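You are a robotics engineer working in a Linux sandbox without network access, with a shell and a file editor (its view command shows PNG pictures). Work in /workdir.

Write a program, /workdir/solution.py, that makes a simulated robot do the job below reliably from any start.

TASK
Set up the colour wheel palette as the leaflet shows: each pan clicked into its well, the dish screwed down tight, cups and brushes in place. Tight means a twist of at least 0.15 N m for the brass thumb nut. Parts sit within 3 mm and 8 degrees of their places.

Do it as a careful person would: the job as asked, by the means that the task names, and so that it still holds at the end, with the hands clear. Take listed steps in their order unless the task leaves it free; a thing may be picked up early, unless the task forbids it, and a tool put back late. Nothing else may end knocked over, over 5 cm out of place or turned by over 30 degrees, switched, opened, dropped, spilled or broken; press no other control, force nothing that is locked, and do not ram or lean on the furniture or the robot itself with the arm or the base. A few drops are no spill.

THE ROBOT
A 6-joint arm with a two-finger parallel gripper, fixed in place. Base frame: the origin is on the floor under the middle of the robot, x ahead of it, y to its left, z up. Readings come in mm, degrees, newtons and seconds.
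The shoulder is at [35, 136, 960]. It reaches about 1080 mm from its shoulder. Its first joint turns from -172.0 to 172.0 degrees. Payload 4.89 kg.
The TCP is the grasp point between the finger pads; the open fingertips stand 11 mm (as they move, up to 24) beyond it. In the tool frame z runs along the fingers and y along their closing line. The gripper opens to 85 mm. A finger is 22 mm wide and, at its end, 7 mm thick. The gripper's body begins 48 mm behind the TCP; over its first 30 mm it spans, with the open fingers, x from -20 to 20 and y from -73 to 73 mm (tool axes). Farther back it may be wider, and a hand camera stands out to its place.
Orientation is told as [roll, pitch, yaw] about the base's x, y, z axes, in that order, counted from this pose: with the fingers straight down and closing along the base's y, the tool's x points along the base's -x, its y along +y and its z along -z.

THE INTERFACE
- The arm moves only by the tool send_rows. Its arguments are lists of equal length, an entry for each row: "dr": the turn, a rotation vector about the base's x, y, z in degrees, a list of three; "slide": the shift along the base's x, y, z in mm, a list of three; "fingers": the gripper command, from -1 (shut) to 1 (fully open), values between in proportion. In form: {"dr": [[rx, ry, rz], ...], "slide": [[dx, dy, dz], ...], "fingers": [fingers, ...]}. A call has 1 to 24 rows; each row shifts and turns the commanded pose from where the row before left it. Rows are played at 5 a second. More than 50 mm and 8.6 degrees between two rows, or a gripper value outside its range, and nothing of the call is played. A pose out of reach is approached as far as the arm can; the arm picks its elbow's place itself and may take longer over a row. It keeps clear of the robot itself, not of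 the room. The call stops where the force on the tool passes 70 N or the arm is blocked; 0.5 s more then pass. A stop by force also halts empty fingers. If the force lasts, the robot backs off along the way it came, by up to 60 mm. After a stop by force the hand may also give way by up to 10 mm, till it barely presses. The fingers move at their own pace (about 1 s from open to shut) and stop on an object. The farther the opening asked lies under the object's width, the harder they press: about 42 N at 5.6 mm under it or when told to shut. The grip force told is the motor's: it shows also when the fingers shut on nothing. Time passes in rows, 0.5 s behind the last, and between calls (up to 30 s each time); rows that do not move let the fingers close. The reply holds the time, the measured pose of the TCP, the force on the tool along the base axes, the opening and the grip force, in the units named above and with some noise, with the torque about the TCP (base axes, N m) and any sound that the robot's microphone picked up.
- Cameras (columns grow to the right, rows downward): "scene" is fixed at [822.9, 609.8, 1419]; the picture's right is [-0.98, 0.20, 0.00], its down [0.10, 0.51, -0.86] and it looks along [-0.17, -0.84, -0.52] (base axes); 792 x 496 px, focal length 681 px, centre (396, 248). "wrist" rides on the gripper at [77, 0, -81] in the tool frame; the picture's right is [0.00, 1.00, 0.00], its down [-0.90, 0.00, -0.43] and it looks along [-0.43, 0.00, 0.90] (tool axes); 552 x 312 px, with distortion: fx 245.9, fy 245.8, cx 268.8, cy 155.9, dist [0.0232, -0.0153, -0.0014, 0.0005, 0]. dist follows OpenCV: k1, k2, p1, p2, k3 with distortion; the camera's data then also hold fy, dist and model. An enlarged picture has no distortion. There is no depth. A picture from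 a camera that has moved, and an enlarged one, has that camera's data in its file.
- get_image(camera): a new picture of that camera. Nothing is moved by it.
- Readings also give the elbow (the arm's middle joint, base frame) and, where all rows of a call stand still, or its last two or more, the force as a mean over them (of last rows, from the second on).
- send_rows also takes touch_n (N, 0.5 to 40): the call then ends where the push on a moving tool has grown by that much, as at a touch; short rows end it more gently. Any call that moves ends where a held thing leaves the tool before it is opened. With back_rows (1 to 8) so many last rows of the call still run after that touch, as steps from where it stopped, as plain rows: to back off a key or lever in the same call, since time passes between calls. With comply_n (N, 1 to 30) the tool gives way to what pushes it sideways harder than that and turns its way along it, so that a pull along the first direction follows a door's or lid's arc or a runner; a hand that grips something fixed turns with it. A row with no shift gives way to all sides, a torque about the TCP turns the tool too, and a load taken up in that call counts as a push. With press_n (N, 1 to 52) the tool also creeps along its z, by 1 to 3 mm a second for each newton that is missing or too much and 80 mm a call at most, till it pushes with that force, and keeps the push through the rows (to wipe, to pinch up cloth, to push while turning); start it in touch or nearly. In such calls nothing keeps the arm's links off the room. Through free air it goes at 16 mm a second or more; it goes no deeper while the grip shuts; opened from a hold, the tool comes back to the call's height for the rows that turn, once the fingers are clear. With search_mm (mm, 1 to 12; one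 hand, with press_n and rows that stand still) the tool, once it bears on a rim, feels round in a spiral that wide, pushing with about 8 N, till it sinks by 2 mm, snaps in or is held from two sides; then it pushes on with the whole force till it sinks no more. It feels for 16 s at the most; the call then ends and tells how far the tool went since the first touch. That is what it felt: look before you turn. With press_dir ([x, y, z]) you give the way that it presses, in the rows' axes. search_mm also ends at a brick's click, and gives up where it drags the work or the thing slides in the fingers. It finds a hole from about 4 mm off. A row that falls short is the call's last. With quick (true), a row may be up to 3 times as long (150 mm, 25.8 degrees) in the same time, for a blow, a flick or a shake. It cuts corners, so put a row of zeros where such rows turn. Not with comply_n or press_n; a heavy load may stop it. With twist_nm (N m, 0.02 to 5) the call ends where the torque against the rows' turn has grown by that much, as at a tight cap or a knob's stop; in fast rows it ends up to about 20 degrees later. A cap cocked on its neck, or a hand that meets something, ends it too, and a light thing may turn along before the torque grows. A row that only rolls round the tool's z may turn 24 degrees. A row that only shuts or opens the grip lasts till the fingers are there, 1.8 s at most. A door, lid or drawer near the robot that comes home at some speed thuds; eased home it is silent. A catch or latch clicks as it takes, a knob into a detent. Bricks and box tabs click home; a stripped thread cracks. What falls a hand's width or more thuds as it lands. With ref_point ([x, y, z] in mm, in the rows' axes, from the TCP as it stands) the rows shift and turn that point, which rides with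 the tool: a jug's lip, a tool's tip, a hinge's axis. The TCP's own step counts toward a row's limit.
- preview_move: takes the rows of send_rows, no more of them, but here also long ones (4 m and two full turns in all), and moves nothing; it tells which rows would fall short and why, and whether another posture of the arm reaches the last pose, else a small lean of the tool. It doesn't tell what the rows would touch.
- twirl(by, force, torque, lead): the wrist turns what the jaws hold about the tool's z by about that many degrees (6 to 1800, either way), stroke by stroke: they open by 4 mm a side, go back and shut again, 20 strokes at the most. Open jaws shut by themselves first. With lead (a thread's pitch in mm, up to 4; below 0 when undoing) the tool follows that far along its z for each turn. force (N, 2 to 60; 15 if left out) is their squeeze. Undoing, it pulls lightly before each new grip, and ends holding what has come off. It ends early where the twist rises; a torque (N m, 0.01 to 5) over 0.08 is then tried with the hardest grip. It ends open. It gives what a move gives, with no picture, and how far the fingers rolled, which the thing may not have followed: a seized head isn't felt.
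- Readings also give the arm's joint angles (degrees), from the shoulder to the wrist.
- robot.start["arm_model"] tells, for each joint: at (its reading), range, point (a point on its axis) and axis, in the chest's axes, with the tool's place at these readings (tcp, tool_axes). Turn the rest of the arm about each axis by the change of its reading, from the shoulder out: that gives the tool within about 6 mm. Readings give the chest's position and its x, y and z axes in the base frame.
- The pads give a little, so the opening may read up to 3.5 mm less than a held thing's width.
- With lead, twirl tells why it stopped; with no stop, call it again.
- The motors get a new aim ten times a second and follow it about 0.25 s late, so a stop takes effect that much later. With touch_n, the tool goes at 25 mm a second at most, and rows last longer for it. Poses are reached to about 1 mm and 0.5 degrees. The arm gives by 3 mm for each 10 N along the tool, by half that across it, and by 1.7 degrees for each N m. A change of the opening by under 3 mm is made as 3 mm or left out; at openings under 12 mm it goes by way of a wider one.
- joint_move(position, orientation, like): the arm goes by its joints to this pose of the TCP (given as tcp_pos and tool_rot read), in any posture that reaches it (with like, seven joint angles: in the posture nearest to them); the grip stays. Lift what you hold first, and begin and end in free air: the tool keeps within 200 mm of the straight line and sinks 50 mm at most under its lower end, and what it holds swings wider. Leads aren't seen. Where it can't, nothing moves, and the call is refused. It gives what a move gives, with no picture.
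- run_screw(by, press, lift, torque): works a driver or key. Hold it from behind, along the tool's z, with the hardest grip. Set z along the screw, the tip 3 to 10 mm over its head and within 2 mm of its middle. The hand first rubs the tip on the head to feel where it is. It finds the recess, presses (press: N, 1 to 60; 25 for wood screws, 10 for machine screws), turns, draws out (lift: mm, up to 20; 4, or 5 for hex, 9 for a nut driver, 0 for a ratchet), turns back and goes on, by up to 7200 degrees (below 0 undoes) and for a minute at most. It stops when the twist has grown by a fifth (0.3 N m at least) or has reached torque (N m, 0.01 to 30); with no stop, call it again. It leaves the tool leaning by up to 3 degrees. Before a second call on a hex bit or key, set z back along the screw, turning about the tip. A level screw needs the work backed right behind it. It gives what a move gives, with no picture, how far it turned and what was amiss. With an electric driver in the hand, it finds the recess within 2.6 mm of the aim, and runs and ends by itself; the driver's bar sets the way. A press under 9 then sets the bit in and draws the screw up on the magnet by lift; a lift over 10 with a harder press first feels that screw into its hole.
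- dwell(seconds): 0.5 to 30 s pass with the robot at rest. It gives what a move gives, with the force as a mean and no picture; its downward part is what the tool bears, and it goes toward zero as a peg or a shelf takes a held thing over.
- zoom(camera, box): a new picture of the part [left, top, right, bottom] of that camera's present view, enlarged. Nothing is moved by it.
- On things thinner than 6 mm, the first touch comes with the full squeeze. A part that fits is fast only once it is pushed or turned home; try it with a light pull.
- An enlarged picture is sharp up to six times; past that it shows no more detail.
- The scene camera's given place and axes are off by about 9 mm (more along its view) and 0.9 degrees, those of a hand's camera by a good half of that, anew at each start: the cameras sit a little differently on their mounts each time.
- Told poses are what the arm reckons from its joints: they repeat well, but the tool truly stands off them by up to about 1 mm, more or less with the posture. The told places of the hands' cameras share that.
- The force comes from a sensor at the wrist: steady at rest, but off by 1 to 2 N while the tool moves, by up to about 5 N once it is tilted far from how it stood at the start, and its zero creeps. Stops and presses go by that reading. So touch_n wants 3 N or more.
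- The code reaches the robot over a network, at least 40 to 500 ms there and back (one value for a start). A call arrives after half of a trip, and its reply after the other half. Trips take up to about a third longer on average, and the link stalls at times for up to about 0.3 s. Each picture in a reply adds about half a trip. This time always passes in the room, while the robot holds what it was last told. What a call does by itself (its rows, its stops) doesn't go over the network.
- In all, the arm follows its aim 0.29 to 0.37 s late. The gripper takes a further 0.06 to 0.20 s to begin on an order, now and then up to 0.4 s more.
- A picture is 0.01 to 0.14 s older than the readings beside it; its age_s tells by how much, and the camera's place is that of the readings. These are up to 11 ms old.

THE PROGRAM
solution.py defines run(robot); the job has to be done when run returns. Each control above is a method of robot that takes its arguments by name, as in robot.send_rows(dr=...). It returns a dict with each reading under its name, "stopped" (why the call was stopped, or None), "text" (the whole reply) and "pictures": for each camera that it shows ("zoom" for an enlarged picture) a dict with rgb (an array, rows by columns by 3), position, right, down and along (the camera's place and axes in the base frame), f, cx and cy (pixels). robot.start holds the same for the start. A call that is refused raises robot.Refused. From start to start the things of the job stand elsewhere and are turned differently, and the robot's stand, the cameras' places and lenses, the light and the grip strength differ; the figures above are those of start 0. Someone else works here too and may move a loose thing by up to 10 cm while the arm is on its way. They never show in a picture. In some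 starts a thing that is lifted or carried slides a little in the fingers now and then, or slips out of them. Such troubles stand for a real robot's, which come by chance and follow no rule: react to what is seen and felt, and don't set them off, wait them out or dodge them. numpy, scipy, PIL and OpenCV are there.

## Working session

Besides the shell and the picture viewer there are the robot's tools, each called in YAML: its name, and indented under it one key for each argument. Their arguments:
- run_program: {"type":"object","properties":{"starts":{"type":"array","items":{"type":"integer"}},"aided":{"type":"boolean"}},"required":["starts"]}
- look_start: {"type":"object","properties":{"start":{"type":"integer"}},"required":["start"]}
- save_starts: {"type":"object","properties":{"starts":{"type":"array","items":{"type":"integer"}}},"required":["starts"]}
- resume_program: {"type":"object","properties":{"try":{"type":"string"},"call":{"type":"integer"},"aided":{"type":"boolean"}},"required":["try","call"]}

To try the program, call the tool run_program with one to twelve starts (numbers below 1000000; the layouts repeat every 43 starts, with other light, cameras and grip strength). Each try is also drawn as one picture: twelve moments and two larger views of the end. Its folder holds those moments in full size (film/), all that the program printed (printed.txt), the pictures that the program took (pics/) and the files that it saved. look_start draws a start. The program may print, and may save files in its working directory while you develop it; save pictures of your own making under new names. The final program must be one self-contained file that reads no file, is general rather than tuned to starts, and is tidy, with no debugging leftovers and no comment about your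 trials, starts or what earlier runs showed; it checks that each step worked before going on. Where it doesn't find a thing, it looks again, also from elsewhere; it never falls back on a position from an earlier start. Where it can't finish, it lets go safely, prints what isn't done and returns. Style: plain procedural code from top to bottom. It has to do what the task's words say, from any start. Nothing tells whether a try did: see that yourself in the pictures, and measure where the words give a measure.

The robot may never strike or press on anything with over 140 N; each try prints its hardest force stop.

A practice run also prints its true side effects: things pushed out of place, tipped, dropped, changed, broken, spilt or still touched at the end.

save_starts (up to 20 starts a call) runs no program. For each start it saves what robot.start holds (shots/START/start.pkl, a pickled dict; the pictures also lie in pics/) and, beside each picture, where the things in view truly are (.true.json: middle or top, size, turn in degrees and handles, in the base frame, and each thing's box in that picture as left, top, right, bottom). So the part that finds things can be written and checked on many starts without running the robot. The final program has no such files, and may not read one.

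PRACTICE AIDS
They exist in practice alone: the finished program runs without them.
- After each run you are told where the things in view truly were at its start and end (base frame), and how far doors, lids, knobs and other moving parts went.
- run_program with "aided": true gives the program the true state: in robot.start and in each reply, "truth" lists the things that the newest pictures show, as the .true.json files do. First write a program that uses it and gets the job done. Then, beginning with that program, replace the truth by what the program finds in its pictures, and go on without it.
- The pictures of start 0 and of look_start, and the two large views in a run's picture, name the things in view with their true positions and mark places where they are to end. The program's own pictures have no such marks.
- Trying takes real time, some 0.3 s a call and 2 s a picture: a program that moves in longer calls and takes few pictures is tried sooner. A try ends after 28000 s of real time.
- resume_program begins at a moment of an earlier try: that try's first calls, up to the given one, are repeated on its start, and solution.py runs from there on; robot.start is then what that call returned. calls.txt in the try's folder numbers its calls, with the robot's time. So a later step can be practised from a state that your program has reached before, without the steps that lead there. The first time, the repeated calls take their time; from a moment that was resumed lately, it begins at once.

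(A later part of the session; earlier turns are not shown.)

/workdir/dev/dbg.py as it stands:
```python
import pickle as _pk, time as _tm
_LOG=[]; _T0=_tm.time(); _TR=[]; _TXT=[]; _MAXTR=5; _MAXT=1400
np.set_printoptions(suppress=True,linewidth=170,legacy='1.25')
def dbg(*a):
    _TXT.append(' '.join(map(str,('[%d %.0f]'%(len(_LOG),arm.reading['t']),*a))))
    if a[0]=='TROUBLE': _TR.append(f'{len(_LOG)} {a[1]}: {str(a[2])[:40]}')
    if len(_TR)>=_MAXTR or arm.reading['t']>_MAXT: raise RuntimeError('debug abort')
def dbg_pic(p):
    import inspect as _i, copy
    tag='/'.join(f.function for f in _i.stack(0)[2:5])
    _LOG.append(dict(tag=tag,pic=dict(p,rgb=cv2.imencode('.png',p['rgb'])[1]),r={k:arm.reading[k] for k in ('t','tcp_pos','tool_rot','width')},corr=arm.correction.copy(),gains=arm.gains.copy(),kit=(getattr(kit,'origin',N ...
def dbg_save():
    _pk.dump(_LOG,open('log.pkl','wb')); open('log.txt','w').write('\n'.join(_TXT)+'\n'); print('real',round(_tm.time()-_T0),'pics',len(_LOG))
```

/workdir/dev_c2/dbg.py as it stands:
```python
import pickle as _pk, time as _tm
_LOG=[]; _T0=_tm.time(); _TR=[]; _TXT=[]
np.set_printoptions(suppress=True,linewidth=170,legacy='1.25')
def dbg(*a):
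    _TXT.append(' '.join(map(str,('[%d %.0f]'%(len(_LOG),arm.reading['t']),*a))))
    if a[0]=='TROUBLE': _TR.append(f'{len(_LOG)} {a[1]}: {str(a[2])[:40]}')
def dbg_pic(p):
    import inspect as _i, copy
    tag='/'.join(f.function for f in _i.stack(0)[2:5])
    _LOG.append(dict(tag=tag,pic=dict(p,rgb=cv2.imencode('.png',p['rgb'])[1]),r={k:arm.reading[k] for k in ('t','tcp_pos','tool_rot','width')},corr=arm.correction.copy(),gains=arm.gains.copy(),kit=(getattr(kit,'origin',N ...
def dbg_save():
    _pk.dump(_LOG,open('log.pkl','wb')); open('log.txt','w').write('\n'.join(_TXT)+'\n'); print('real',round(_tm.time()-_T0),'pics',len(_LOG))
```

```bash
cd /workdir && cat > tmp/lg.sh <<'EOF'
# usage: lg.sh run from to  (picture index range), compact
sed 's/np.float64//g' runs/$1/log.txt | awk -v a=$2 -v b=$3 '{k=substr($1,2)+0; if(k>=a && k<=b) print}' | grep -v -E "settle|standing|match|force on the tool changed|  fits" | sed -E 's/ +/ /g' | cut -c1-${4:-130}
EOF
sh tmp/lg.sh 014_start14 60 999 | grep -E "lower|press|slide|TROUBLE|aside|DONE|STOP|LOST|block|note|room" | grep -v -E "slide \[ ?-?0\. +-?0\. +-?0\.[0-9]? ?\]" | awk '{printf "%s%s", $0, (/DONE|TROUBLE/ ? "\n" : " |")}' | sed -E 's/\|\[[0-9]+ [0-9]+\]/|/g' | cut -c1-420; sh tmp/lg.sh 014_start14 207 999
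```

```text
[61 55] note orange pan [-283. -244. 754.] 0.99 None | slide [0. 0. 2.7] 0.0 | lower yellow pan [ 0.7 -1.1 5.5] False [0.5, -0.3, 0.6] | press {'press_n': 24.0} [ 0.9 -1.5 1. ] True [-0.6, -1.2, 14.6] | block [ 660.29 -391.49 0. -135. 0.68 0.88 -13.13 -0.23 0.35 0.4 ] inl 140 141 | DONE yellow pan 1.1
[78 103] lower orange pan [-0. -0.6 3.7] False [-0.2, -0.7, 0.2] | press {'press_n': 24.0} [-0.2 -1.3 -0.3] True [-3.8, 0.2, 19.0] | block [ 660.5 -391.47 0. -134.98 0.68 0.88 -13.13 -0.23 0.35 0.4 ] inl 135 138 | DONE orange pan 1.2
[90 132] lower red pan [-0.3 -0.4 3.8] False [-0.8, -0.9, 0.2] | press {'press_n': 24.0} [-0.7 -0.7 0.4] True [-4.9, 0.2, 21.3] | block [ 660.5 -391.31 0. -134.89 0.68 0.88 -13.13 -0.23 0.35 0.4 ] inl 137 138 | DONE red pan 1.5
[103 178] aside pink pan [-280. -40. 766.] | slide [ 0. 0. -1.6] 0.0 | lower pink pan [0.5 0.2 4.3] False [0.2, -0.3, 0.5] | press {'press_n': 24.0} [-0.1 0.1 2.8] False [-7.1, 3.0, 19.9] | press {'press_n': 40.0} [-0.9 -0.5 -0.3] False [-10.0, 4.3, 31.9] | TROUBLE pink pan it doesn't click in
[108 215] aside pink pan [ 40. -160. 757.] | block [ 660.19 -391.32 0. -134.97 0.68 0.88 -13.13 -0.23 0.35 0.4 ] inl 136 138 | lower pink pan [-0.7 0.3 4. ] False [-0.2, -1.4, 0.3] | press {'press_n': 24.0} [-1.3 -0.9 -1. ] True [-6.0, 0.2, 13.3] | block [ 660.22 -391.36 0. -134.99 0.68 0.88 -13.13 -0.23 0.35 0.4 ] inl 136 140 | DONE pink pan 1.3
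[131 278] lower purple pan [-0.6 0. 3.5] False [-0.1, -0.1, 0.1] | press {'press_n': 24.0} [-1. -0.5 -1.6] True [-6.0, 0.6, 12.7] | block [ 660.53 -391.36 0. -134.96 0.68 0.88 -13.13 -0.23 0.35 0.4 ] inl 137 140 | DONE purple pan 1.6
[143 307] lower blue pan [-0.3 0.3 4.6] False [-0.1, -0.5, -0.2] | press {'press_n': 24.0} [-0.6 0.2 3.2] False [-9.0, 4.9, 22.7] | STOP stopped in row 3: it sank and bears again, or is held from two sides; [615.9, -343.9, 801.6] | press {'press_n': 24.0, 'search_mm': 3.0} [-1.1 0.5 -0.5] True [0.6, -1.3, 1.9] | block [ 660.61 -391.27 0. -135.02 0.68 0.88 -13.13 -0.23 0.35 0.4 ] inl 137 141 | DONE blue pan 1.6
[155 339] lower teal pan [0. 0.2 4.7] False [0.0, -0.8, 0.1] | press {'press_n': 24.0} [-0.6 0.4 3.6] False [-8.1, 4.6, 22.4] | STOP stopped in row 3: it sank and bears again, or is held from two sides; [635.6, -309.9, 802.2] | press {'press_n': 24.0, 'search_mm': 3.0} [-1. 0.5 -0.1] True [1.3, 0.4, 1.5] | block [ 660.6 -391.14 0. -134.98 0.68 0.88 -13.13 -0.23 0.35 0.4 ] inl 139 141 | DONE teal pan 1.4
[167 368] lower green pan [-0. 0.5 4.7] False [0.0, -0.2, 0.4] | press {'press_n': 24.0} [-0.5 0.9 0. ] True [-5.6, 3.2, 17.0] | DONE green pan 0.8
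[173 392] lower beige pan [-0. 0.3 1.3] False [0.1, -0.3, 1.5] | press {'press_n': 24.0} [0.3 0.2 0.1] True [-4.5, 4.2, 20.9] | DONE beige pan 0.6
[180 417] lower brown pan [0.6 0.1 2.8] False [0.3, -0.9, 0.7] | press {'press_n': 24.0} [ 0.9 0.2 -1.3] True [-1.2, 0.6, 18.1] | DONE brown pan 0.3
[186 440] lower grey pan [ 0.3 -0. 1.2] False [-0.1, -0.1, 1.4] | press {'press_n': 24.0} [ 0.2 -0.3 -0. ] True [-4.5, 3.2, 21.8] | DONE grey pan 0.6
[192 464] lower black pan [ 0.6 -0.6 1.3] False [0.3, -0.3, 1.1] | press {'press_n': 24.0} [ 0.7 -0.6 -0.1] True [-0.6, 3.0, 19.8] | DONE black pan 0.7
[199 492] slide [ 0. 0. -1.7] 0.3 | lower dish [ 0. -0.1 -1.8] False [0.8, -0.1, 0.4] | DONE dish 0.8
[202 503] note nut [ 95. 71. 776.] 0.0 [108. 173. 776.] | note nut [103. 170. 776.] 0.0 None | TROUBLE nut it has moved
[215 533] TROUBLE nut the hand has no way to it
[219 549] TROUBLE nut the hand has no room to put it down
[223 588] TROUBLE nut the hand has no room to put it down
[208 509] note nut [103. 170. 776.] 0.0 None
[211 517] two [0.3, 0.3, 0.36, 0.99, 0.99, 0.43, 0.36, 0.39, 0.37]
[211 517] inspect nut [103.4 184.9 757.5] tilt 67 sup 0.99
[211 517] pick nut lean 80 tilt 13 at [103. 169. 773.] stretch 711 roll -6
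[212 524] still [ 1.1 -1.8 0. ] 0.97
[212 524] TROUBLE nut it has moved
[215 533] two [1.0, 0.12, 0.14, 1.0, 1.0, 0.36, 0.38, 0.41, 0.34]
[215 533] inspect nut [103.9 185.1 757.9] tilt 67 sup 1.0
[215 533] TROUBLE nut the hand has no way to it
[218 541] two [0.99, 0.18, 0.12, 0.99, 0.99, 0.39, 0.4, 0.39, 0.33]
[218 541] inspect nut [104.1 184.8 757.9] tilt 68 sup 0.99
[218 541] pick nut lean 70 tilt 2 at [104. 173. 775.] stretch 757 roll -6
[219 544] still [ 1.3 -0.8 0. ] 1.06
[219 549] TROUBLE nut the hand has no room to put it down
[222 576] two [1.02, 0.27, 0.18, 1.02, 1.02, 0.33, 0.29, 0.38, 0.39]
[222 576] inspect nut [104. 185.6 758.3] tilt 70 sup 1.02
[222 576] pick nut lean 90 tilt 20 at [104. 168. 773.] stretch 682 roll -6
[223 583] still [-0.7 0.2 0. ] 0.86
[223 588] TROUBLE nut the hand has no room to put it down
```

```bash
cd /workdir && sh tmp/lg.sh 014_start2 160 999
```

```text
[160 485] inspect dish [-40.4 -0.7 797. ] tilt 0 sup 0.97
[160 485] DONE dish 0.8
[163 491] two [0.67, 0.67, 0.46, 0.32, 0.64, 0.44, 0.36, 0.46, 0.29]
[163 491] inspect nut [ 71.9 138.3 775.8] tilt 2 sup 0.67
[163 491] pick nut lean 0 tilt 2 at [ 72. 138. 789.] stretch 734 roll -119
[164 495] still [0. 0.8 0. ] 0.5
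[165 504] slide [0. 0. 4.4] 0.0
[165 507] lower nut [-0.3 0.2 3.3] False [-0.8, -0.1, 0.2]
[166 508] slide [ 0. 0. -1.2] 0.0
[166 514] lower nut [-0.3 -0.1 3.5] False [-2.4, -1.3, 0.2]
[167 516] slide [ 0. 0. -1.4] 0.0
[167 522] lower nut [-0.1 -1.4 7.7] False [-0.2, -0.1, 0.2]
[168 523] slide [ 0. 0. -5.1] 0.0
[168 527] lower nut [0.2 0. 4.3] False [-0.7, 0.2, -1.2]
[169 528] slide [0. 0. 0.2] 0.0
[169 531] lower nut [-0.1 -0.2 4.2] False [-0.2, 0.9, 0.0]
[170 532] slide [0. 0. 0.1] 0.0
[170 535] lower nut [-0.1 -0.8 4.5] False [-0.4, 0.3, -0.4]
[171 536] slide [0. 0. 0.2] 0.0
[171 539] lower nut [-0.2 0.1 2.4] False [-0.5, 0.2, -0.1]
[171 540] TROUBLE nut it doesn't go in
[172 544] aside nut [ -40. -160. 767.]
[175 556] two [0.4, 0.4, 0.17, 0.16, 0.24, 0.27, 0.13, 0.24, 0.2]
[175 556] inspect nut [ -45.5 -162.2 770.3] tilt 3 sup 0.4
[181 563] block [ 697. -355.3 0. -134.68 -3.41 -0.29 4.12 0.45 -0.41 -0.01] inl 139 140
[181 563] pick nut lean 0 tilt 3 at [ -45. -161. 783.] stretch 489 roll 12
[182 566] still [-2.4 -0.3 0. ] 0.51
[182 566] TROUBLE nut it has moved
[185 574] two [0.51, 0.52, 0.4, 0.28, 0.32, 0.52, 0.27, 0.29, 0.27]
[185 574] inspect nut [ -42.2 -159.9 766.3] tilt 8 sup 0.52
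[185 574] pick nut lean 0 tilt 8 at [ -42. -162. 779.] stretch 451 roll 112
[186 577] still [-0.3 0.1 0. ] 0.62
[187 585] slide [0. 0. 0.8] 0.0
[187 588] lower nut [-0.3 0.2 5.2] False [-0.4, 0.5, -0.2]
[188 589] slide [ 0. 0. -0.] 0.0
[188 592] lower nut [ 0.1 -0. 4.8] False [-0.5, 0.5, -0.2]
[189 593] slide [0. 0. 0.5] 0.0
[189 596] lower nut [ 0. -0.5 4.8] False [-0.6, 1.2, 0.4]
[190 597] slide [ 0. 0. -0.2] 0.0
[190 600] lower nut [-0.2 0. -1. ] False [0.1, 1.4, -1.3]
[190 652] twirl 720.0 None [724.6, -326.0, 829.0] [-0.05, 0.03, 0.02]
[190 706] twirl 720.0 None [724.7, -326.2, 824.6] [-0.06, -0.23, 0.01]
[190 759] twirl 720.0 None [724.4, -326.8, 822.0] [-0.15, -0.03, -0.01]
[190 784] twirl 60.0 the twist at the wrist rose to the torque asked for [724.6, -325.9, 822.7] [-0.04, -0.18, 0.01]
[193 792] two [0.53, 0.53, 0.34, 0.28, 0.27, 0.24, 0.21, 0.32, 0.32]
[193 792] inspect nut [-39.8 -0.5 808.4] tilt 5 sup 0.53
[199 798] block [ 696.84 -355.53 0. -134.67 -3.41 -0.29 4.12 0.45 -0.41 -0.01] inl 139 141
[199 798] DONE nut 1.8
[201 801] inspect rear cup [196.8 5.6 794. ] tilt 0 sup 0.98
[201 801] pick rear cup lean 0 tilt 0 at [197. 6. 796.] stretch 601 roll -11
[202 804] still [ 0.2 -0.2 0. ] 0.97
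[203 811] slide [0. 0. 0.2] 0.0
[203 818] lower rear cup [-0.6 0.2 -0. ] False [0.0, 0.1, 0.9]
[205 822] inspect rear cup [ 99.9 -4.4 816. ] tilt 0 sup 0.97
[205 822] DONE rear cup 0.4
[206 825] note 2 cup [ 133. -200. 785.] 0.68 None
[207 825] not there front cup
[209 827] inspect front cup [ 133.2 -199.6 785. ] tilt 0 sup 0.97
[209 827] pick front cup lean 0 tilt 0 at [ 133. -200. 787.] stretch 395 roll -8
[210 830] still [-0.2 -0.1 0. ] 0.96
[211 838] slide [0. 0. 0.7] 0.0
[211 841] lower front cup [ 0.5 -0.6 0.1] False [-1.0, 0.0, -0.2]
[213 846] inspect front cup [ 99.5 -65.8 816. ] tilt 0 sup 0.97
[213 846] DONE front cup 0.5
[216 853] two [0.71]
[216 853] inspect red brush [335.5 -13.1 766.1] tilt 90 sup 0.71
[216 853] pick red brush lean 60 tilt 30 at [335. -36. 780.] stretch 706 roll -17
[217 857] still [ 0.3 -0.4 0. ] 0.66
[218 867] end [0.7] [0.]
[218 867] TROUBLE red brush it sits badly in the fingers
[218 867] aside red brush [336. -13. 766.]
[221 884] two [0.71]
[221 884] inspect red brush [335.2 -11.4 765.9] tilt 90 sup 0.71
[227 888] block [ 696.71 -355.47 0. -134.65 -3.41 -0.29 4.12 0.45 -0.41 -0.01] inl 110 110
[227 888] pick red brush lean 70 tilt 20 at [335. -37. 781.] stretch 662 roll -19
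[228 892] still [ 0.2 -0.4 0. ] 0.68
[229 902] end [1.1] [0.]
[229 902] TROUBLE red brush it sits badly in the fingers
[229 902] aside red brush [336. -13. 766.]
[232 919] two [0.68]
[232 919] inspect red brush [335.3 -12.5 766.3] tilt 90 sup 0.68
[238 923] block [ 696.74 -355.54 0. -134.67 -3.41 -0.29 4.12 0.45 -0.41 -0.01] inl 109 110
[238 923] pick red brush lean 60 tilt 30 at [335. -35. 780.] stretch 706 roll -17
[239 927] still [ 0.3 -0.2 0. ] 0.66
[239 933] travel room 9.7
[240 937] end [0.9] [0.]
[240 937] TROUBLE red brush it sits badly in the fingers
```

```bash
cd /workdir && cat build.sh && wc -l dev/*.py && cat dev/p1.py
```

```text
cd /workdir; cat dev/p[0-9].py dev/dbg.py dev/main.py $@ > solution.py; python3 -m pyflakes solution.py 2>/dev/null | grep -v redefinition; python3 -c "import ast;ast.parse(open('solution.py').read())"
   55 dev/base0.py
   13 dev/dbg.py
   11 dev/e0.py
   27 dev/e1.py
   17 dev/e2.py
   18 dev/e3.py
   21 dev/e4.py
    4 dev/ed.py
    6 dev/main.py
   35 dev/off.py
    4 dev/only.py
  480 dev/p1.py
  252 dev/p2.py
  322 dev/p3.py
  399 dev/p4.py
   36 dev/v0.py
 1700 total
"""Set up the colour wheel palette: pans, dish, thumb nut, cups and brushes.

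Lengths are in mm and angles in degrees. The kit's frame has its origin under
the middle of the block, x towards the cup wells and y towards the leaflet.
"""
from itertools import count
from types import SimpleNamespace

import cv2
import numpy as np
from scipy.ndimage import gaussian_filter1d
from scipy.optimize import least_squares, linear_sum_assignment
from scipy.spatial.transform import Rotation

# The kit and the station, in the kit's frame; boxes are (x0, x1, y0, y1).
TABLE_Z, BOARD_Z, RACK_Z, BLOCK_Z, WELL_Z, HOLDER_Z, SHELF_Z = 740., 749., 767., 777., 771., 799., 1280.
TABLE = (-600., 600., -400., 400.)
BOARD = (-369., 369., -130., 155.)
RACK = ((240., 356., -84., -76.), (240., 356., -19., -11.))
NOTCHES, NOTCH_Y, NOTCH_Z = {'red brush': 334., 'blue brush': 258., 'green brush': 296.}, -12.5, 761.5
BLOCK = (-142., 142., -102., 102.)
HOLDER = (55., 133., 57., 83.)
SHELF_Y, LEAFLET_Y, LEAFLET_HALF, LEAFLET_LEAN = 100., 178., 215., 35.
WOOD = np.array([1., .715, .475])
STUD, STUD_Z, PITCH, WHEEL_RADIUS = (-40., 0.), 794.5, 1.25, 75.

# The paints as the leaflet orders them, clockwise from the top, as shares of white.
PAINTS = {
    'yellow pan': (1.01, .89, .20), 'orange pan': (.98, .54, .21), 'red pan': (.81, .21, .21),
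    'pink pan': (.97, .56, .78), 'purple pan': (.43, .24, .63), 'blue pan': (.22, .34, .80),
    'teal pan': (.19, .68, .74), 'green pan': (.27, .61, .27), 'beige pan': (.93, .81, .63),
    'brown pan': (.48, .32, .24), 'grey pan': (.56, .59, .63), 'black pan': (.22, .22, .23)}
CUPS = ('rear cup', 'front cup')
BRUSHES = {'red brush': 5., 'blue brush': 4., 'green brush': 3.}

# Where the middle of each thing's top belongs; a brush's top is that of its handle.
HOMES = {name: (STUD[0] + WHEEL_RADIUS * np.sin(i * np.pi / 6), STUD[1] + WHEEL_RADIUS * np.cos(i * np.pi / 6), 788.)
         for i, name in enumerate(PAINTS)}
HOMES.update({
    'dish': (*STUD, 797.), 'nut': (*STUD, 809.), 'rear cup': (100., -4., 816.), 'front cup': (100., -66., 816.),
    'red brush': (68., 70., 877.), 'blue brush': (94., 70., 877.), 'green brush': (120., 70., 877.)})

# Weights of red, green and blue whose sum is positive for these things and negative for all round them.
HUES = {'nut': (0., 1., -2.05), 'red brush': (1., -1.85, 0.), 'blue brush': (0., -1.45, 1.),
        'green brush': (-1.25, 1., 0.)}

# A thing is measured by the circle of radius edge on its top, or else by the silhouette of its
# convex parts, each a list of (depth under the top, radius). slack is the error that an edge may have.
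SHAPES = {
    'pan': SimpleNamespace(radius=15., height=17., above=0., edge=13.7, slack=.4),
    'dish': SimpleNamespace(radius=43., height=20., above=0., edge=41.3, slack=.7),
    'cup': SimpleNamespace(radius=23., height=45., above=0., edge=21., slack=.6),
    'nut': SimpleNamespace(radius=14., height=27., above=0., edge=None, slack=.8,
                           parts=([(0., 13.7), (11.5, 13.7)], [(11.5, 9.), (27., 9.)])),
    **{name: SimpleNamespace(radius=r, height=100., above=25. + 6. * r, edge=None, slack=.6,
                             parts=([(0., r), (97., r), (100., .55 * r)],)) for name, r in BRUSHES.items()}}

# How each kind is taken. A grip is (depth, x, y, back, cost): the point of the thing's axis at that depth
# under its top comes to x and y of the tool, back mm behind the fingertips. leans are the angles that the
# tool may make with the axis, direct those with which the thing can go straight to its place.
GRASPS = {
    'pan': SimpleNamespace(opening=44., squeeze=0., width=30., release=39., direct=(0,), leans=range(-90, 91, 10),
                           grips=((4., 0., 0., 5., 0.), (2., 0., 0., 5., 6.), (8.5, 0., 0., 7., 40.))),
    'dish': SimpleNamespace(opening=20., squeeze=0., width=5., release=17., direct=range(-30, 31, 10),
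                            leans=range(-30, 31, 10),
                            grips=[(d, 0., y, 5., 8. - 2. * d) for d in (4., 2., 0.) for y in (-40., 40.)]),
    'nut': SimpleNamespace(opening=42., squeeze=0., width=28., release=40., direct=(0,), leans=range(-130, 131, 10),
                           grips=[(6., 0., 0., 5., 0.)] + [(7., x, 0., 4., 10.) for x in (-5., 5.)]),
    'cup': SimpleNamespace(opening=61., squeeze=42., width=46., release=57., direct=range(-20, 21, 10),
                           leans=range(-60, 61, 10), grips=((14., 0., 0., 6., 0.), (8., 0., 0., 6., 8.))),
    **{name: SimpleNamespace(opening=24., squeeze=0., width=2. * r, release=18., direct=(60, 70, 80),
                             leans=range(-110, 111, 10),
                             grips=[(d, 0., 0., b, abs(d - 31.) / 2 + 3. * (8. - b))
                                    for d in (31., 24., 40., 50.) for b in (8., 5., 2.)])
       for name, r in BRUSHES.items()}}

# The arm and the hand.
UP = np.array([0., 0., 1.])
FINGERS_DOWN = np.diag([-1., 1., -1.])
WRIST_TO_TCP, WRIST_LINK, WRIST_SIDE, ARM_LINK, ARM_REACH, ARM_RADIUS = 242., 100., 134., 409., 803., 70.
CAMERA_PLACE = np.array([77., 0., -80.7])
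CAMERA_AXES = np.array([[0., -.9028, -.4301], [1., 0., 0.], [0., -.4301, .9028]])
CLEAR_Z, TIGHT = 806., .25

arm = SimpleNamespace()
kit = SimpleNamespace()
station = SimpleNamespace()
things = {}
unsure = {}
done = set()
numbers = count()


class Trouble(Exception):
    """A step can't be carried on as planned."""


class Hemmed(Trouble):
    """Other things leave the hand no way to a thing."""


# ---------------------------------------------------------------- geometry

def unit(v):
    return v / np.linalg.norm(v, axis=-1, keepdims=True)


def turn(vector):
    """Rotation matrix of a rotation vector."""
    return Rotation.from_rotvec(np.array(vector, float), degrees=True).as_matrix()


def turn_of(matrix):
    """Rotation vector of a rotation matrix."""
    return Rotation.from_matrix(matrix).as_rotvec(degrees=True)


def angle_between(a, b):
    return np.degrees(np.arctan2(np.linalg.norm(np.cross(a, b)), np.dot(a, b)))


def swing(a, b):
    """The shortest rotation that takes direction a to direction b."""
    axis = np.cross(a, b)
    if np.linalg.norm(axis) < 1e-9:
        axis = np.cross(a, [.6, .8, 0.])
    return turn(unit(axis) * angle_between(a, b))


def wrap(angle):
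    return (angle + 180.) % 360. - 180.


def level(angle):
    """The level unit vector with this bearing."""
    return np.array([np.cos(np.radians(angle)), np.sin(np.radians(angle)), 0.])


def bearing(v):
    return np.degrees(np.arctan2(v[1], v[0]))


def gap(a, b):
    """Level distance between two points."""
    return np.hypot(a[0] - b[0], a[1] - b[1])


def from_kit(points, frame=kit):
    return frame.origin + np.asarray(points, float) @ turn(UP * frame.yaw).T


def to_kit(points, frame=kit):
    return (np.asarray(points, float) - frame.origin) @ turn(UP * frame.yaw)


def corner_distance(a, b):
    """Signed distance from a corner's region, given those from its two square faces."""
    return np.hypot(np.maximum(a, 0.), np.maximum(b, 0.)) + np.minimum(np.maximum(a, b), 0.)


def box_distance(points, box):
    """Signed level distance of kit-frame points from a box (x0, x1, y0, y1)."""
    return corner_distance(np.maximum(box[0] - points[..., 0], points[..., 0] - box[1]),
                           np.maximum(box[2] - points[..., 1], points[..., 1] - box[3]))


def leaflet_distance(points):
    """Signed distance of kit-frame points from the leaflet and the room behind it."""
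    lean = np.radians(LEAFLET_LEAN)
    before = (LEAFLET_Y - points[..., 1]) * np.cos(lean) + (points[..., 2] - TABLE_Z) * np.sin(lean)
    return corner_distance(before, abs(points[..., 0]) - LEAFLET_HALF)


def wall_distance(points):
    """Distance of kit-frame points from the two walls and from the shelf with its brackets."""
    x, y, z = np.moveaxis(points, -1, 0)
    shelf = corner_distance(SHELF_Y - y, SHELF_Z - z - .6 * np.maximum(y - SHELF_Y - 50., 0.))
    return np.minimum(np.minimum(TABLE[1] - x, TABLE[3] - y), shelf)


# ------------------------------------------------------------------ motion

def hand_axes(heading, tilt=0.):
    """Tool axes with the camera looking along heading and the fingers tilted that way."""
    return turn(UP * heading) @ turn([0., -tilt, 0.]) @ FINGERS_DOWN


def hand_pose():
    reading = arm.reading
    axes = Rotation.from_euler('xyz', reading['tool_rot'], degrees=True).as_matrix()
    return np.array(reading['tcp_pos']) + arm.offset, axes @ FINGERS_DOWN


def posture(place, axes):
    """The arm at a tool pose: its stretch, its last joint's angle, the sine of its wrist's bend, and its room."""
    wrist = place - WRIST_TO_TCP * axes[:, 2] - arm.shoulder
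    first = bearing(wrist) - np.degrees(np.arcsin(min(1., WRIST_SIDE / np.hypot(*wrist[:2]))))
    side = level(first + 90.)
    bend = np.cross(axes[:, 2], side)
    outward = unit(bend + 1e-9)
    forearm = wrist - WRIST_LINK * outward - WRIST_SIDE * side
    stretch = np.linalg.norm(forearm)
    elbow = forearm / 2 + np.cross(forearm, side) * np.sqrt(max((ARM_LINK / stretch) ** 2 - .25, 0.))
    joints = np.r_[[wrist, forearm + WRIST_SIDE * side], np.linspace(forearm, elbow, 5)]
    return SimpleNamespace(
        stretch=stretch, roll=np.degrees(np.arctan2(outward @ axes[:, 1], -outward @ axes[:, 0])),
        bend=np.linalg.norm(bend), room=wall_distance(to_kit(arm.shoulder + joints, station)).min() - ARM_RADIUS)


def reachable(place, axes):
    held = posture(place, axes)
    return 230. < held.stretch < ARM_REACH and abs(held.roll) < 166. and held.bend > .45 and held.room > 0.


def send(turns, slides, **options):
    """Play rows, and tell why they were stopped, if they were."""
    for i in range(0, len(turns), 24):
        part = slice(i, i + 24)
        arm.reading = arm.robot.send_rows(
            dr=np.array(turns[part], float).tolist(), slide=np.array(slides[part], float).tolist(),
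            fingers=[arm.opening / 42.5 - 1.] * len(turns[part]), **options)
        if 'snap' in arm.reading['text'] or 'click' in arm.reading['text']:
            arm.clicked = True
        if 'heard' in arm.reading['text']: dbg([l for l in arm.reading['text'].split('\n') if 'heard' in l])  #dbg
        if arm.reading['stopped']:
            dbg('STOP', arm.reading['stopped'][:70], arm.reading['tcp_pos'])  #dbg
            break
    return arm.reading['stopped']


def path_between(start, end, step):
    """Poses along a straight line, rolling the way that the last joint allows."""
    ends = []
    for place, axes in (start, end):
        lean = swing(-UP, axes[:, 2])
        heading = bearing(-(lean.T @ axes)[:, 0])
        ahead = bearing(place - arm.shoulder) - posture(place, axes).roll
        ends.append(np.r_[place, turn_of(lean), ahead + wrap(heading - ahead)])
    change = ends[1] - ends[0]
    rows = int(max(np.linalg.norm(change[:3]) / step, (np.linalg.norm(change[3:6]) + abs(change[6])) / 8.3)) + 1
    return [(b[:3], turn(b[3:6]) @ hand_axes(b[6])) for b in np.linspace(ends[0], ends[1], rows + 1)]


def follow(poses, rest=0, **options):
    """Go through poses, the first being the present one, and tell why that was stopped, if it was."""
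    turns = [turn_of(b[1] @ a[1].T) for a, b in zip(poses, poses[1:])]
    slides = [b[0] - a[0] for a, b in zip(poses, poses[1:])]
    return send(turns + [np.zeros(3)] * rest, slides + [np.zeros(3)] * rest, **options)


def move(place, axes, step=40., rest=0, **options):
    return follow(path_between(hand_pose(), (place, axes), step), rest, **options)


def shift(vector, step=40., rest=0, **options):
    """Shift the commanded pose, and tell why the move was stopped, if it was."""
    rows = int(np.linalg.norm(vector) / step) + 1
    slides = [np.array(vector, float) / rows] * rows + [np.zeros(3)] * rest
    return send(np.zeros((len(slides), 3)), slides, **options)


def settle(place, axes, tolerance=.6):
    """Make up for what the joints' friction leaves of a move."""
    for _ in range(3):
        now, now_axes = hand_pose()
        if np.linalg.norm((place - now) * [1., 1., .6]) < tolerance and np.linalg.norm(turn_of(axes @ now_axes.T)) < .7:
            return
        dbg('    settle', (place - now).round(1), turn_of(axes @ now_axes.T).round(1))  #dbg
        move(now + .7 * (place - now), axes, rest=1)


def set_opening(width):
    arm.opening = width
    send(np.zeros((1, 3)), np.zeros((1, 3)))
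    return arm.reading['width']


def fingertip(width):
    """How far the fingertips stand beyond the TCP at this opening."""
    return 24. - 57.15 * (.995 - np.sqrt(1. - (width / 114.3 - .1) ** 2))


# ----------------------------------------------------------------- cameras

def camera_of(picture):
    """The pinhole camera that a picture's data tell of, with that picture."""
    axes = Rotation.from_matrix(np.array([picture[k] for k in ('right', 'down', 'along')]).T).as_matrix()
    return SimpleNamespace(
        place=np.array(picture['position']), axes=axes, f=picture['f'],
        centre=np.array([picture['cx'], picture['cy']]) - .5, image=picture['rgb'].astype(np.float32))


def corrected(camera, correction):
    """The camera after a shift and a turn in its own axes."""
    place, axes = camera.place + camera.axes @ correction[:3], camera.axes @ turn(correction[3:])
    return SimpleNamespace(**dict(vars(camera), place=place, axes=axes, told=camera))


def project(camera, points):
    local = (np.asarray(points, float) - camera.place) @ camera.axes
    return camera.centre + camera.f * local[..., :2] / np.maximum(local[..., 2:], 1.)


def rays(camera, pixels):
    flat = (np.asarray(pixels, float) - camera.centre) / camera.f
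    return unit(np.concatenate([flat, np.ones_like(flat[..., :1])], -1) @ camera.axes.T)


def on_plane(camera, pixels, point, normal=UP):
    """Where the pixels' rays meet a plane."""
    directions = rays(camera, pixels)
    return camera.place + directions * ((point - camera.place) @ normal / (directions @ normal))[..., None]


def sample(image, pixels):
    """Picture values at a grid of pixels; NaN outside the picture."""
    pixels = pixels.astype(np.float32)
    return cv2.remap(image, pixels[..., 0], pixels[..., 1], cv2.INTER_LINEAR,
                     borderMode=cv2.BORDER_CONSTANT, borderValue=(np.nan,) * 4)


def wrist_camera(place, axes):
    """The whole view of the wrist camera at a tool pose, without a picture."""
    lens = arm.robot.start['pictures']['wrist']
    told = SimpleNamespace(place=place + axes @ CAMERA_PLACE, axes=axes @ CAMERA_AXES, f=lens['f'],
                           centre=np.array([lens['cx'], lens['cy']]), size=np.array(lens['rgb'].shape[1::-1]))
    return corrected(told, arm.correction)


def snap(point=None, span=None, pixel=None, zoom=1.):
    """An enlarged wrist picture, round a pixel, or span high round a point."""
    view = wrist_camera(*hand_pose())
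    if point is not None:
        pixel = project(view, point)
        depth = (point - view.place) @ view.axes[:, 2]
        zoom = np.clip(view.size[1] * depth / (view.f * span), 1., 6.)
    half = view.size / zoom / 2
    middle = np.clip(view.size / 2 if pixel is None else pixel, half, view.size - half)
    box = [int(round(v)) for v in (*(middle - half), *(middle + half))]
    picture = arm.robot.zoom(camera='wrist', box=box)['pictures']['zoom']
    dbg_pic(picture)  #dbg
    told = camera_of(picture)
    offset = told.place - told.axes @ CAMERA_AXES.T @ CAMERA_PLACE - arm.reading['tcp_pos']
    if np.linalg.norm(offset) < 2.:
        arm.offset = offset
    told.image *= arm.gains
    return corrected(told, arm.correction)


def warmth(image):
    """Red over blue: about 0 for the table, 0.4 for the board and 0.7 for the block."""
    return np.log((image[..., 0] + 4.) / (image[..., 2] + 4.))


def redness(image):
    """Red over green: about -0.05 for the table, 0.15 for the board and 0.33 for the block."""
    return np.log((image[..., 0] + 4.) / (image[..., 1] + 4.))


def peaks(strength, positions):
    """Position and height of the highest peak in each row; height 0 where there is none."""
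    usable = np.isfinite(strength).all(1)
    strength = np.nan_to_num(strength)
    at = strength.argmax(1)
    usable &= (at > 0) & (at < strength.shape[1] - 1)
    height = strength.max(1)
    near = abs(np.arange(strength.shape[1]) - at[:, None]) <= 6
    weight = np.maximum(strength - .5 * height[:, None], 0.) * near + 1e-9 * near
    return (weight * positions).sum(1) / weight.sum(1), height * usable


# --------------------------------------------------------------- the block

def match_plan(camera, tint, z, middle, half, step, yaws, plan):
    """Best fit of a plan, plan(kit points) -> (values, mask), to a picture's tint."""
    grid = np.arange(-half, half, step)
    points = np.stack(np.meshgrid(grid + middle[0], grid + middle[1], [z]), -1)[:, :, 0]
    top = np.nan_to_num(sample(tint, project(camera, points)))
    reach = np.arange(-70, 71) * step
    patch = np.stack(np.meshgrid(reach, reach, [0.]), -1)[:, :, 0]
    best = (-1., None, None)
    for yaw in yaws:
        values, mask = plan(patch @ turn(UP * yaw))
        values = (values - values[mask].mean()) * mask
        fit, total, squares = (cv2.filter2D(a, -1, k.astype(np.float32), borderType=cv2.BORDER_CONSTANT)
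                               for a, k in ((top, values), (top, mask), (top * top, mask)))
        spread = np.maximum(squares - total ** 2 / mask.sum(), 0.) + .005 * mask.sum()
        score = fit / np.sqrt(spread * (values ** 2).sum())
        score[points @ level(yaw + 90.) < 200.] = -1.
        at = np.unravel_index(score.argmax(), score.shape)
        if score[at] > best[0]:
            best = (score[at], points[at] * [1., 1., 0.], yaw)
    return best


def station_plan(points):
    values = .6 * (box_distance(points, BOARD) < 0) + .4 * (box_distance(points, BLOCK) < 5)
    return values, box_distance(points, (-410., 410., -200., 175.)) < 0


def block_plan(points):
    return 1. * (box_distance(points, BLOCK) < 0), abs(box_distance(points, BLOCK)) < 22.


def outline_edges(camera, search):
    """Pixels on the four sides of the block's top, and for each the number of its side."""
    pixels, sides = [np.zeros((0, 2))], [np.zeros(0, int)]
    across = np.arange(-search - 3., search + 3.01, .25)
    eye = to_kit(camera.place)
    for side, limit in enumerate(BLOCK):
        axis = side // 2
        if eye[axis] * np.sign(limit) > abs(limit):
            continue
        local = np.full((300, len(across), 3), BLOCK_Z)
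        local[..., axis] = limit + across
        local[..., 1 - axis] = np.linspace(-1, 1, 300)[:, None] * (BLOCK[3 - 2 * axis] - 24.)
        strip = sample(camera.image, project(camera, from_kit(local))).reshape(30, 10, -1, 3).mean(1) + 1.
        slope = gaussian_filter1d(strip, 2, axis=1, order=1)
        shading = (slope * unit(strip)).sum(2, keepdims=True) * unit(strip)
        red = gaussian_filter1d(redness(strip), 3, axis=1)
        before, after = (red[:, :-24], red[:, 24:])[::int(np.sign(limit))]
        strength = np.linalg.norm(slope - .75 * shading, axis=2)[:, 12:-12]
        at, height = peaks(strength * (before > .2) * (after < .27) * (before - after > .06), across[12:-12])
        good = height > .25
        local = local[:, 0].reshape(30, 10, 3).mean(1)
        local[:, axis] = limit + at
        pixels.append(project(camera, from_kit(local[good])))
        sides.append(np.full(good.sum(), side))
    return np.concatenate(pixels), np.concatenate(sides)


def fit_block(views, calibrate=False, searches=(16., 8., 4., 2.)):
    """Fit the block's pose, and on request the camera's mounting, to the block's outline."""
    cameras = [view.told for view in views]
    free = [0, 1, 3, 4, 5, 6, 7, 8, 9] if calibrate else [0, 1, 3]
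    state = np.r_[kit.origin, kit.yaw, arm.correction]
    before = state.copy()

    def misses(values):
        state[free] = values
        out = []
        for told, (pixels, sides) in zip(cameras, edges):
            local = (on_plane(corrected(told, state[4:]), pixels, UP * BLOCK_Z) - state[:3]) @ turn(UP * state[3])
            out.append(local[np.arange(len(sides)), sides // 2] - np.array(BLOCK)[sides])
        return np.concatenate(out)

    for search in searches:
        edges = [outline_edges(corrected(c, arm.correction), search) for c in cameras]
        sides = np.concatenate([s for _, s in edges])
        if len(sides) < 20:
            close = np.zeros(len(sides), bool)
            break
        fit = least_squares(misses, state[free], loss='cauchy', f_scale=search / 8.)
        close = abs(misses(fit.x)) < .6
        kit.origin, kit.yaw, arm.correction = state[:3].copy(), state[3], state[4:].copy()
    dbg('block', state.round(2), 'inl', close.sum(), len(close))  #dbg
    if close.sum() > .55 * len(close) and min((close & (sides // 2 == axis)).sum() for axis in (0, 1)) > 15:
        return True
    kit.origin, kit.yaw, arm.correction = before[:3], before[3], before[4:]
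    return False


def match_block(view):
    """Place the block roughly from one wide wrist picture."""
    tint = np.clip((redness(cv2.GaussianBlur(view.image, (0, 0), 1.)) - .19) / .08, 0., 1.)
    score, origin, yaw = match_plan(view, tint, BLOCK_Z, kit.origin, 280., 2.5, kit.yaw + np.arange(-20., 20.1, 2.),
                                    block_plan)
    dbg('match', score, origin, yaw)  #dbg
    if score > .35:
        kit.origin, kit.yaw = origin, yaw
    return score > .35


def balance_colours(view):
    """Set the wrist camera's colour gains by the block's wood."""
    patch = np.stack(np.meshgrid(np.arange(-70., 70., 3.), np.arange(-50., 50., 3.), [BLOCK_Z]), -1)[:, :, 0]
    gains = WOOD / np.nanmedian(sample(view.image, project(view, from_kit(patch))), axis=(0, 1))
    gains = np.clip(gains / gains[1], .85, 1.18)
    arm.gains = arm.gains * gains
    view.image *= gains
```

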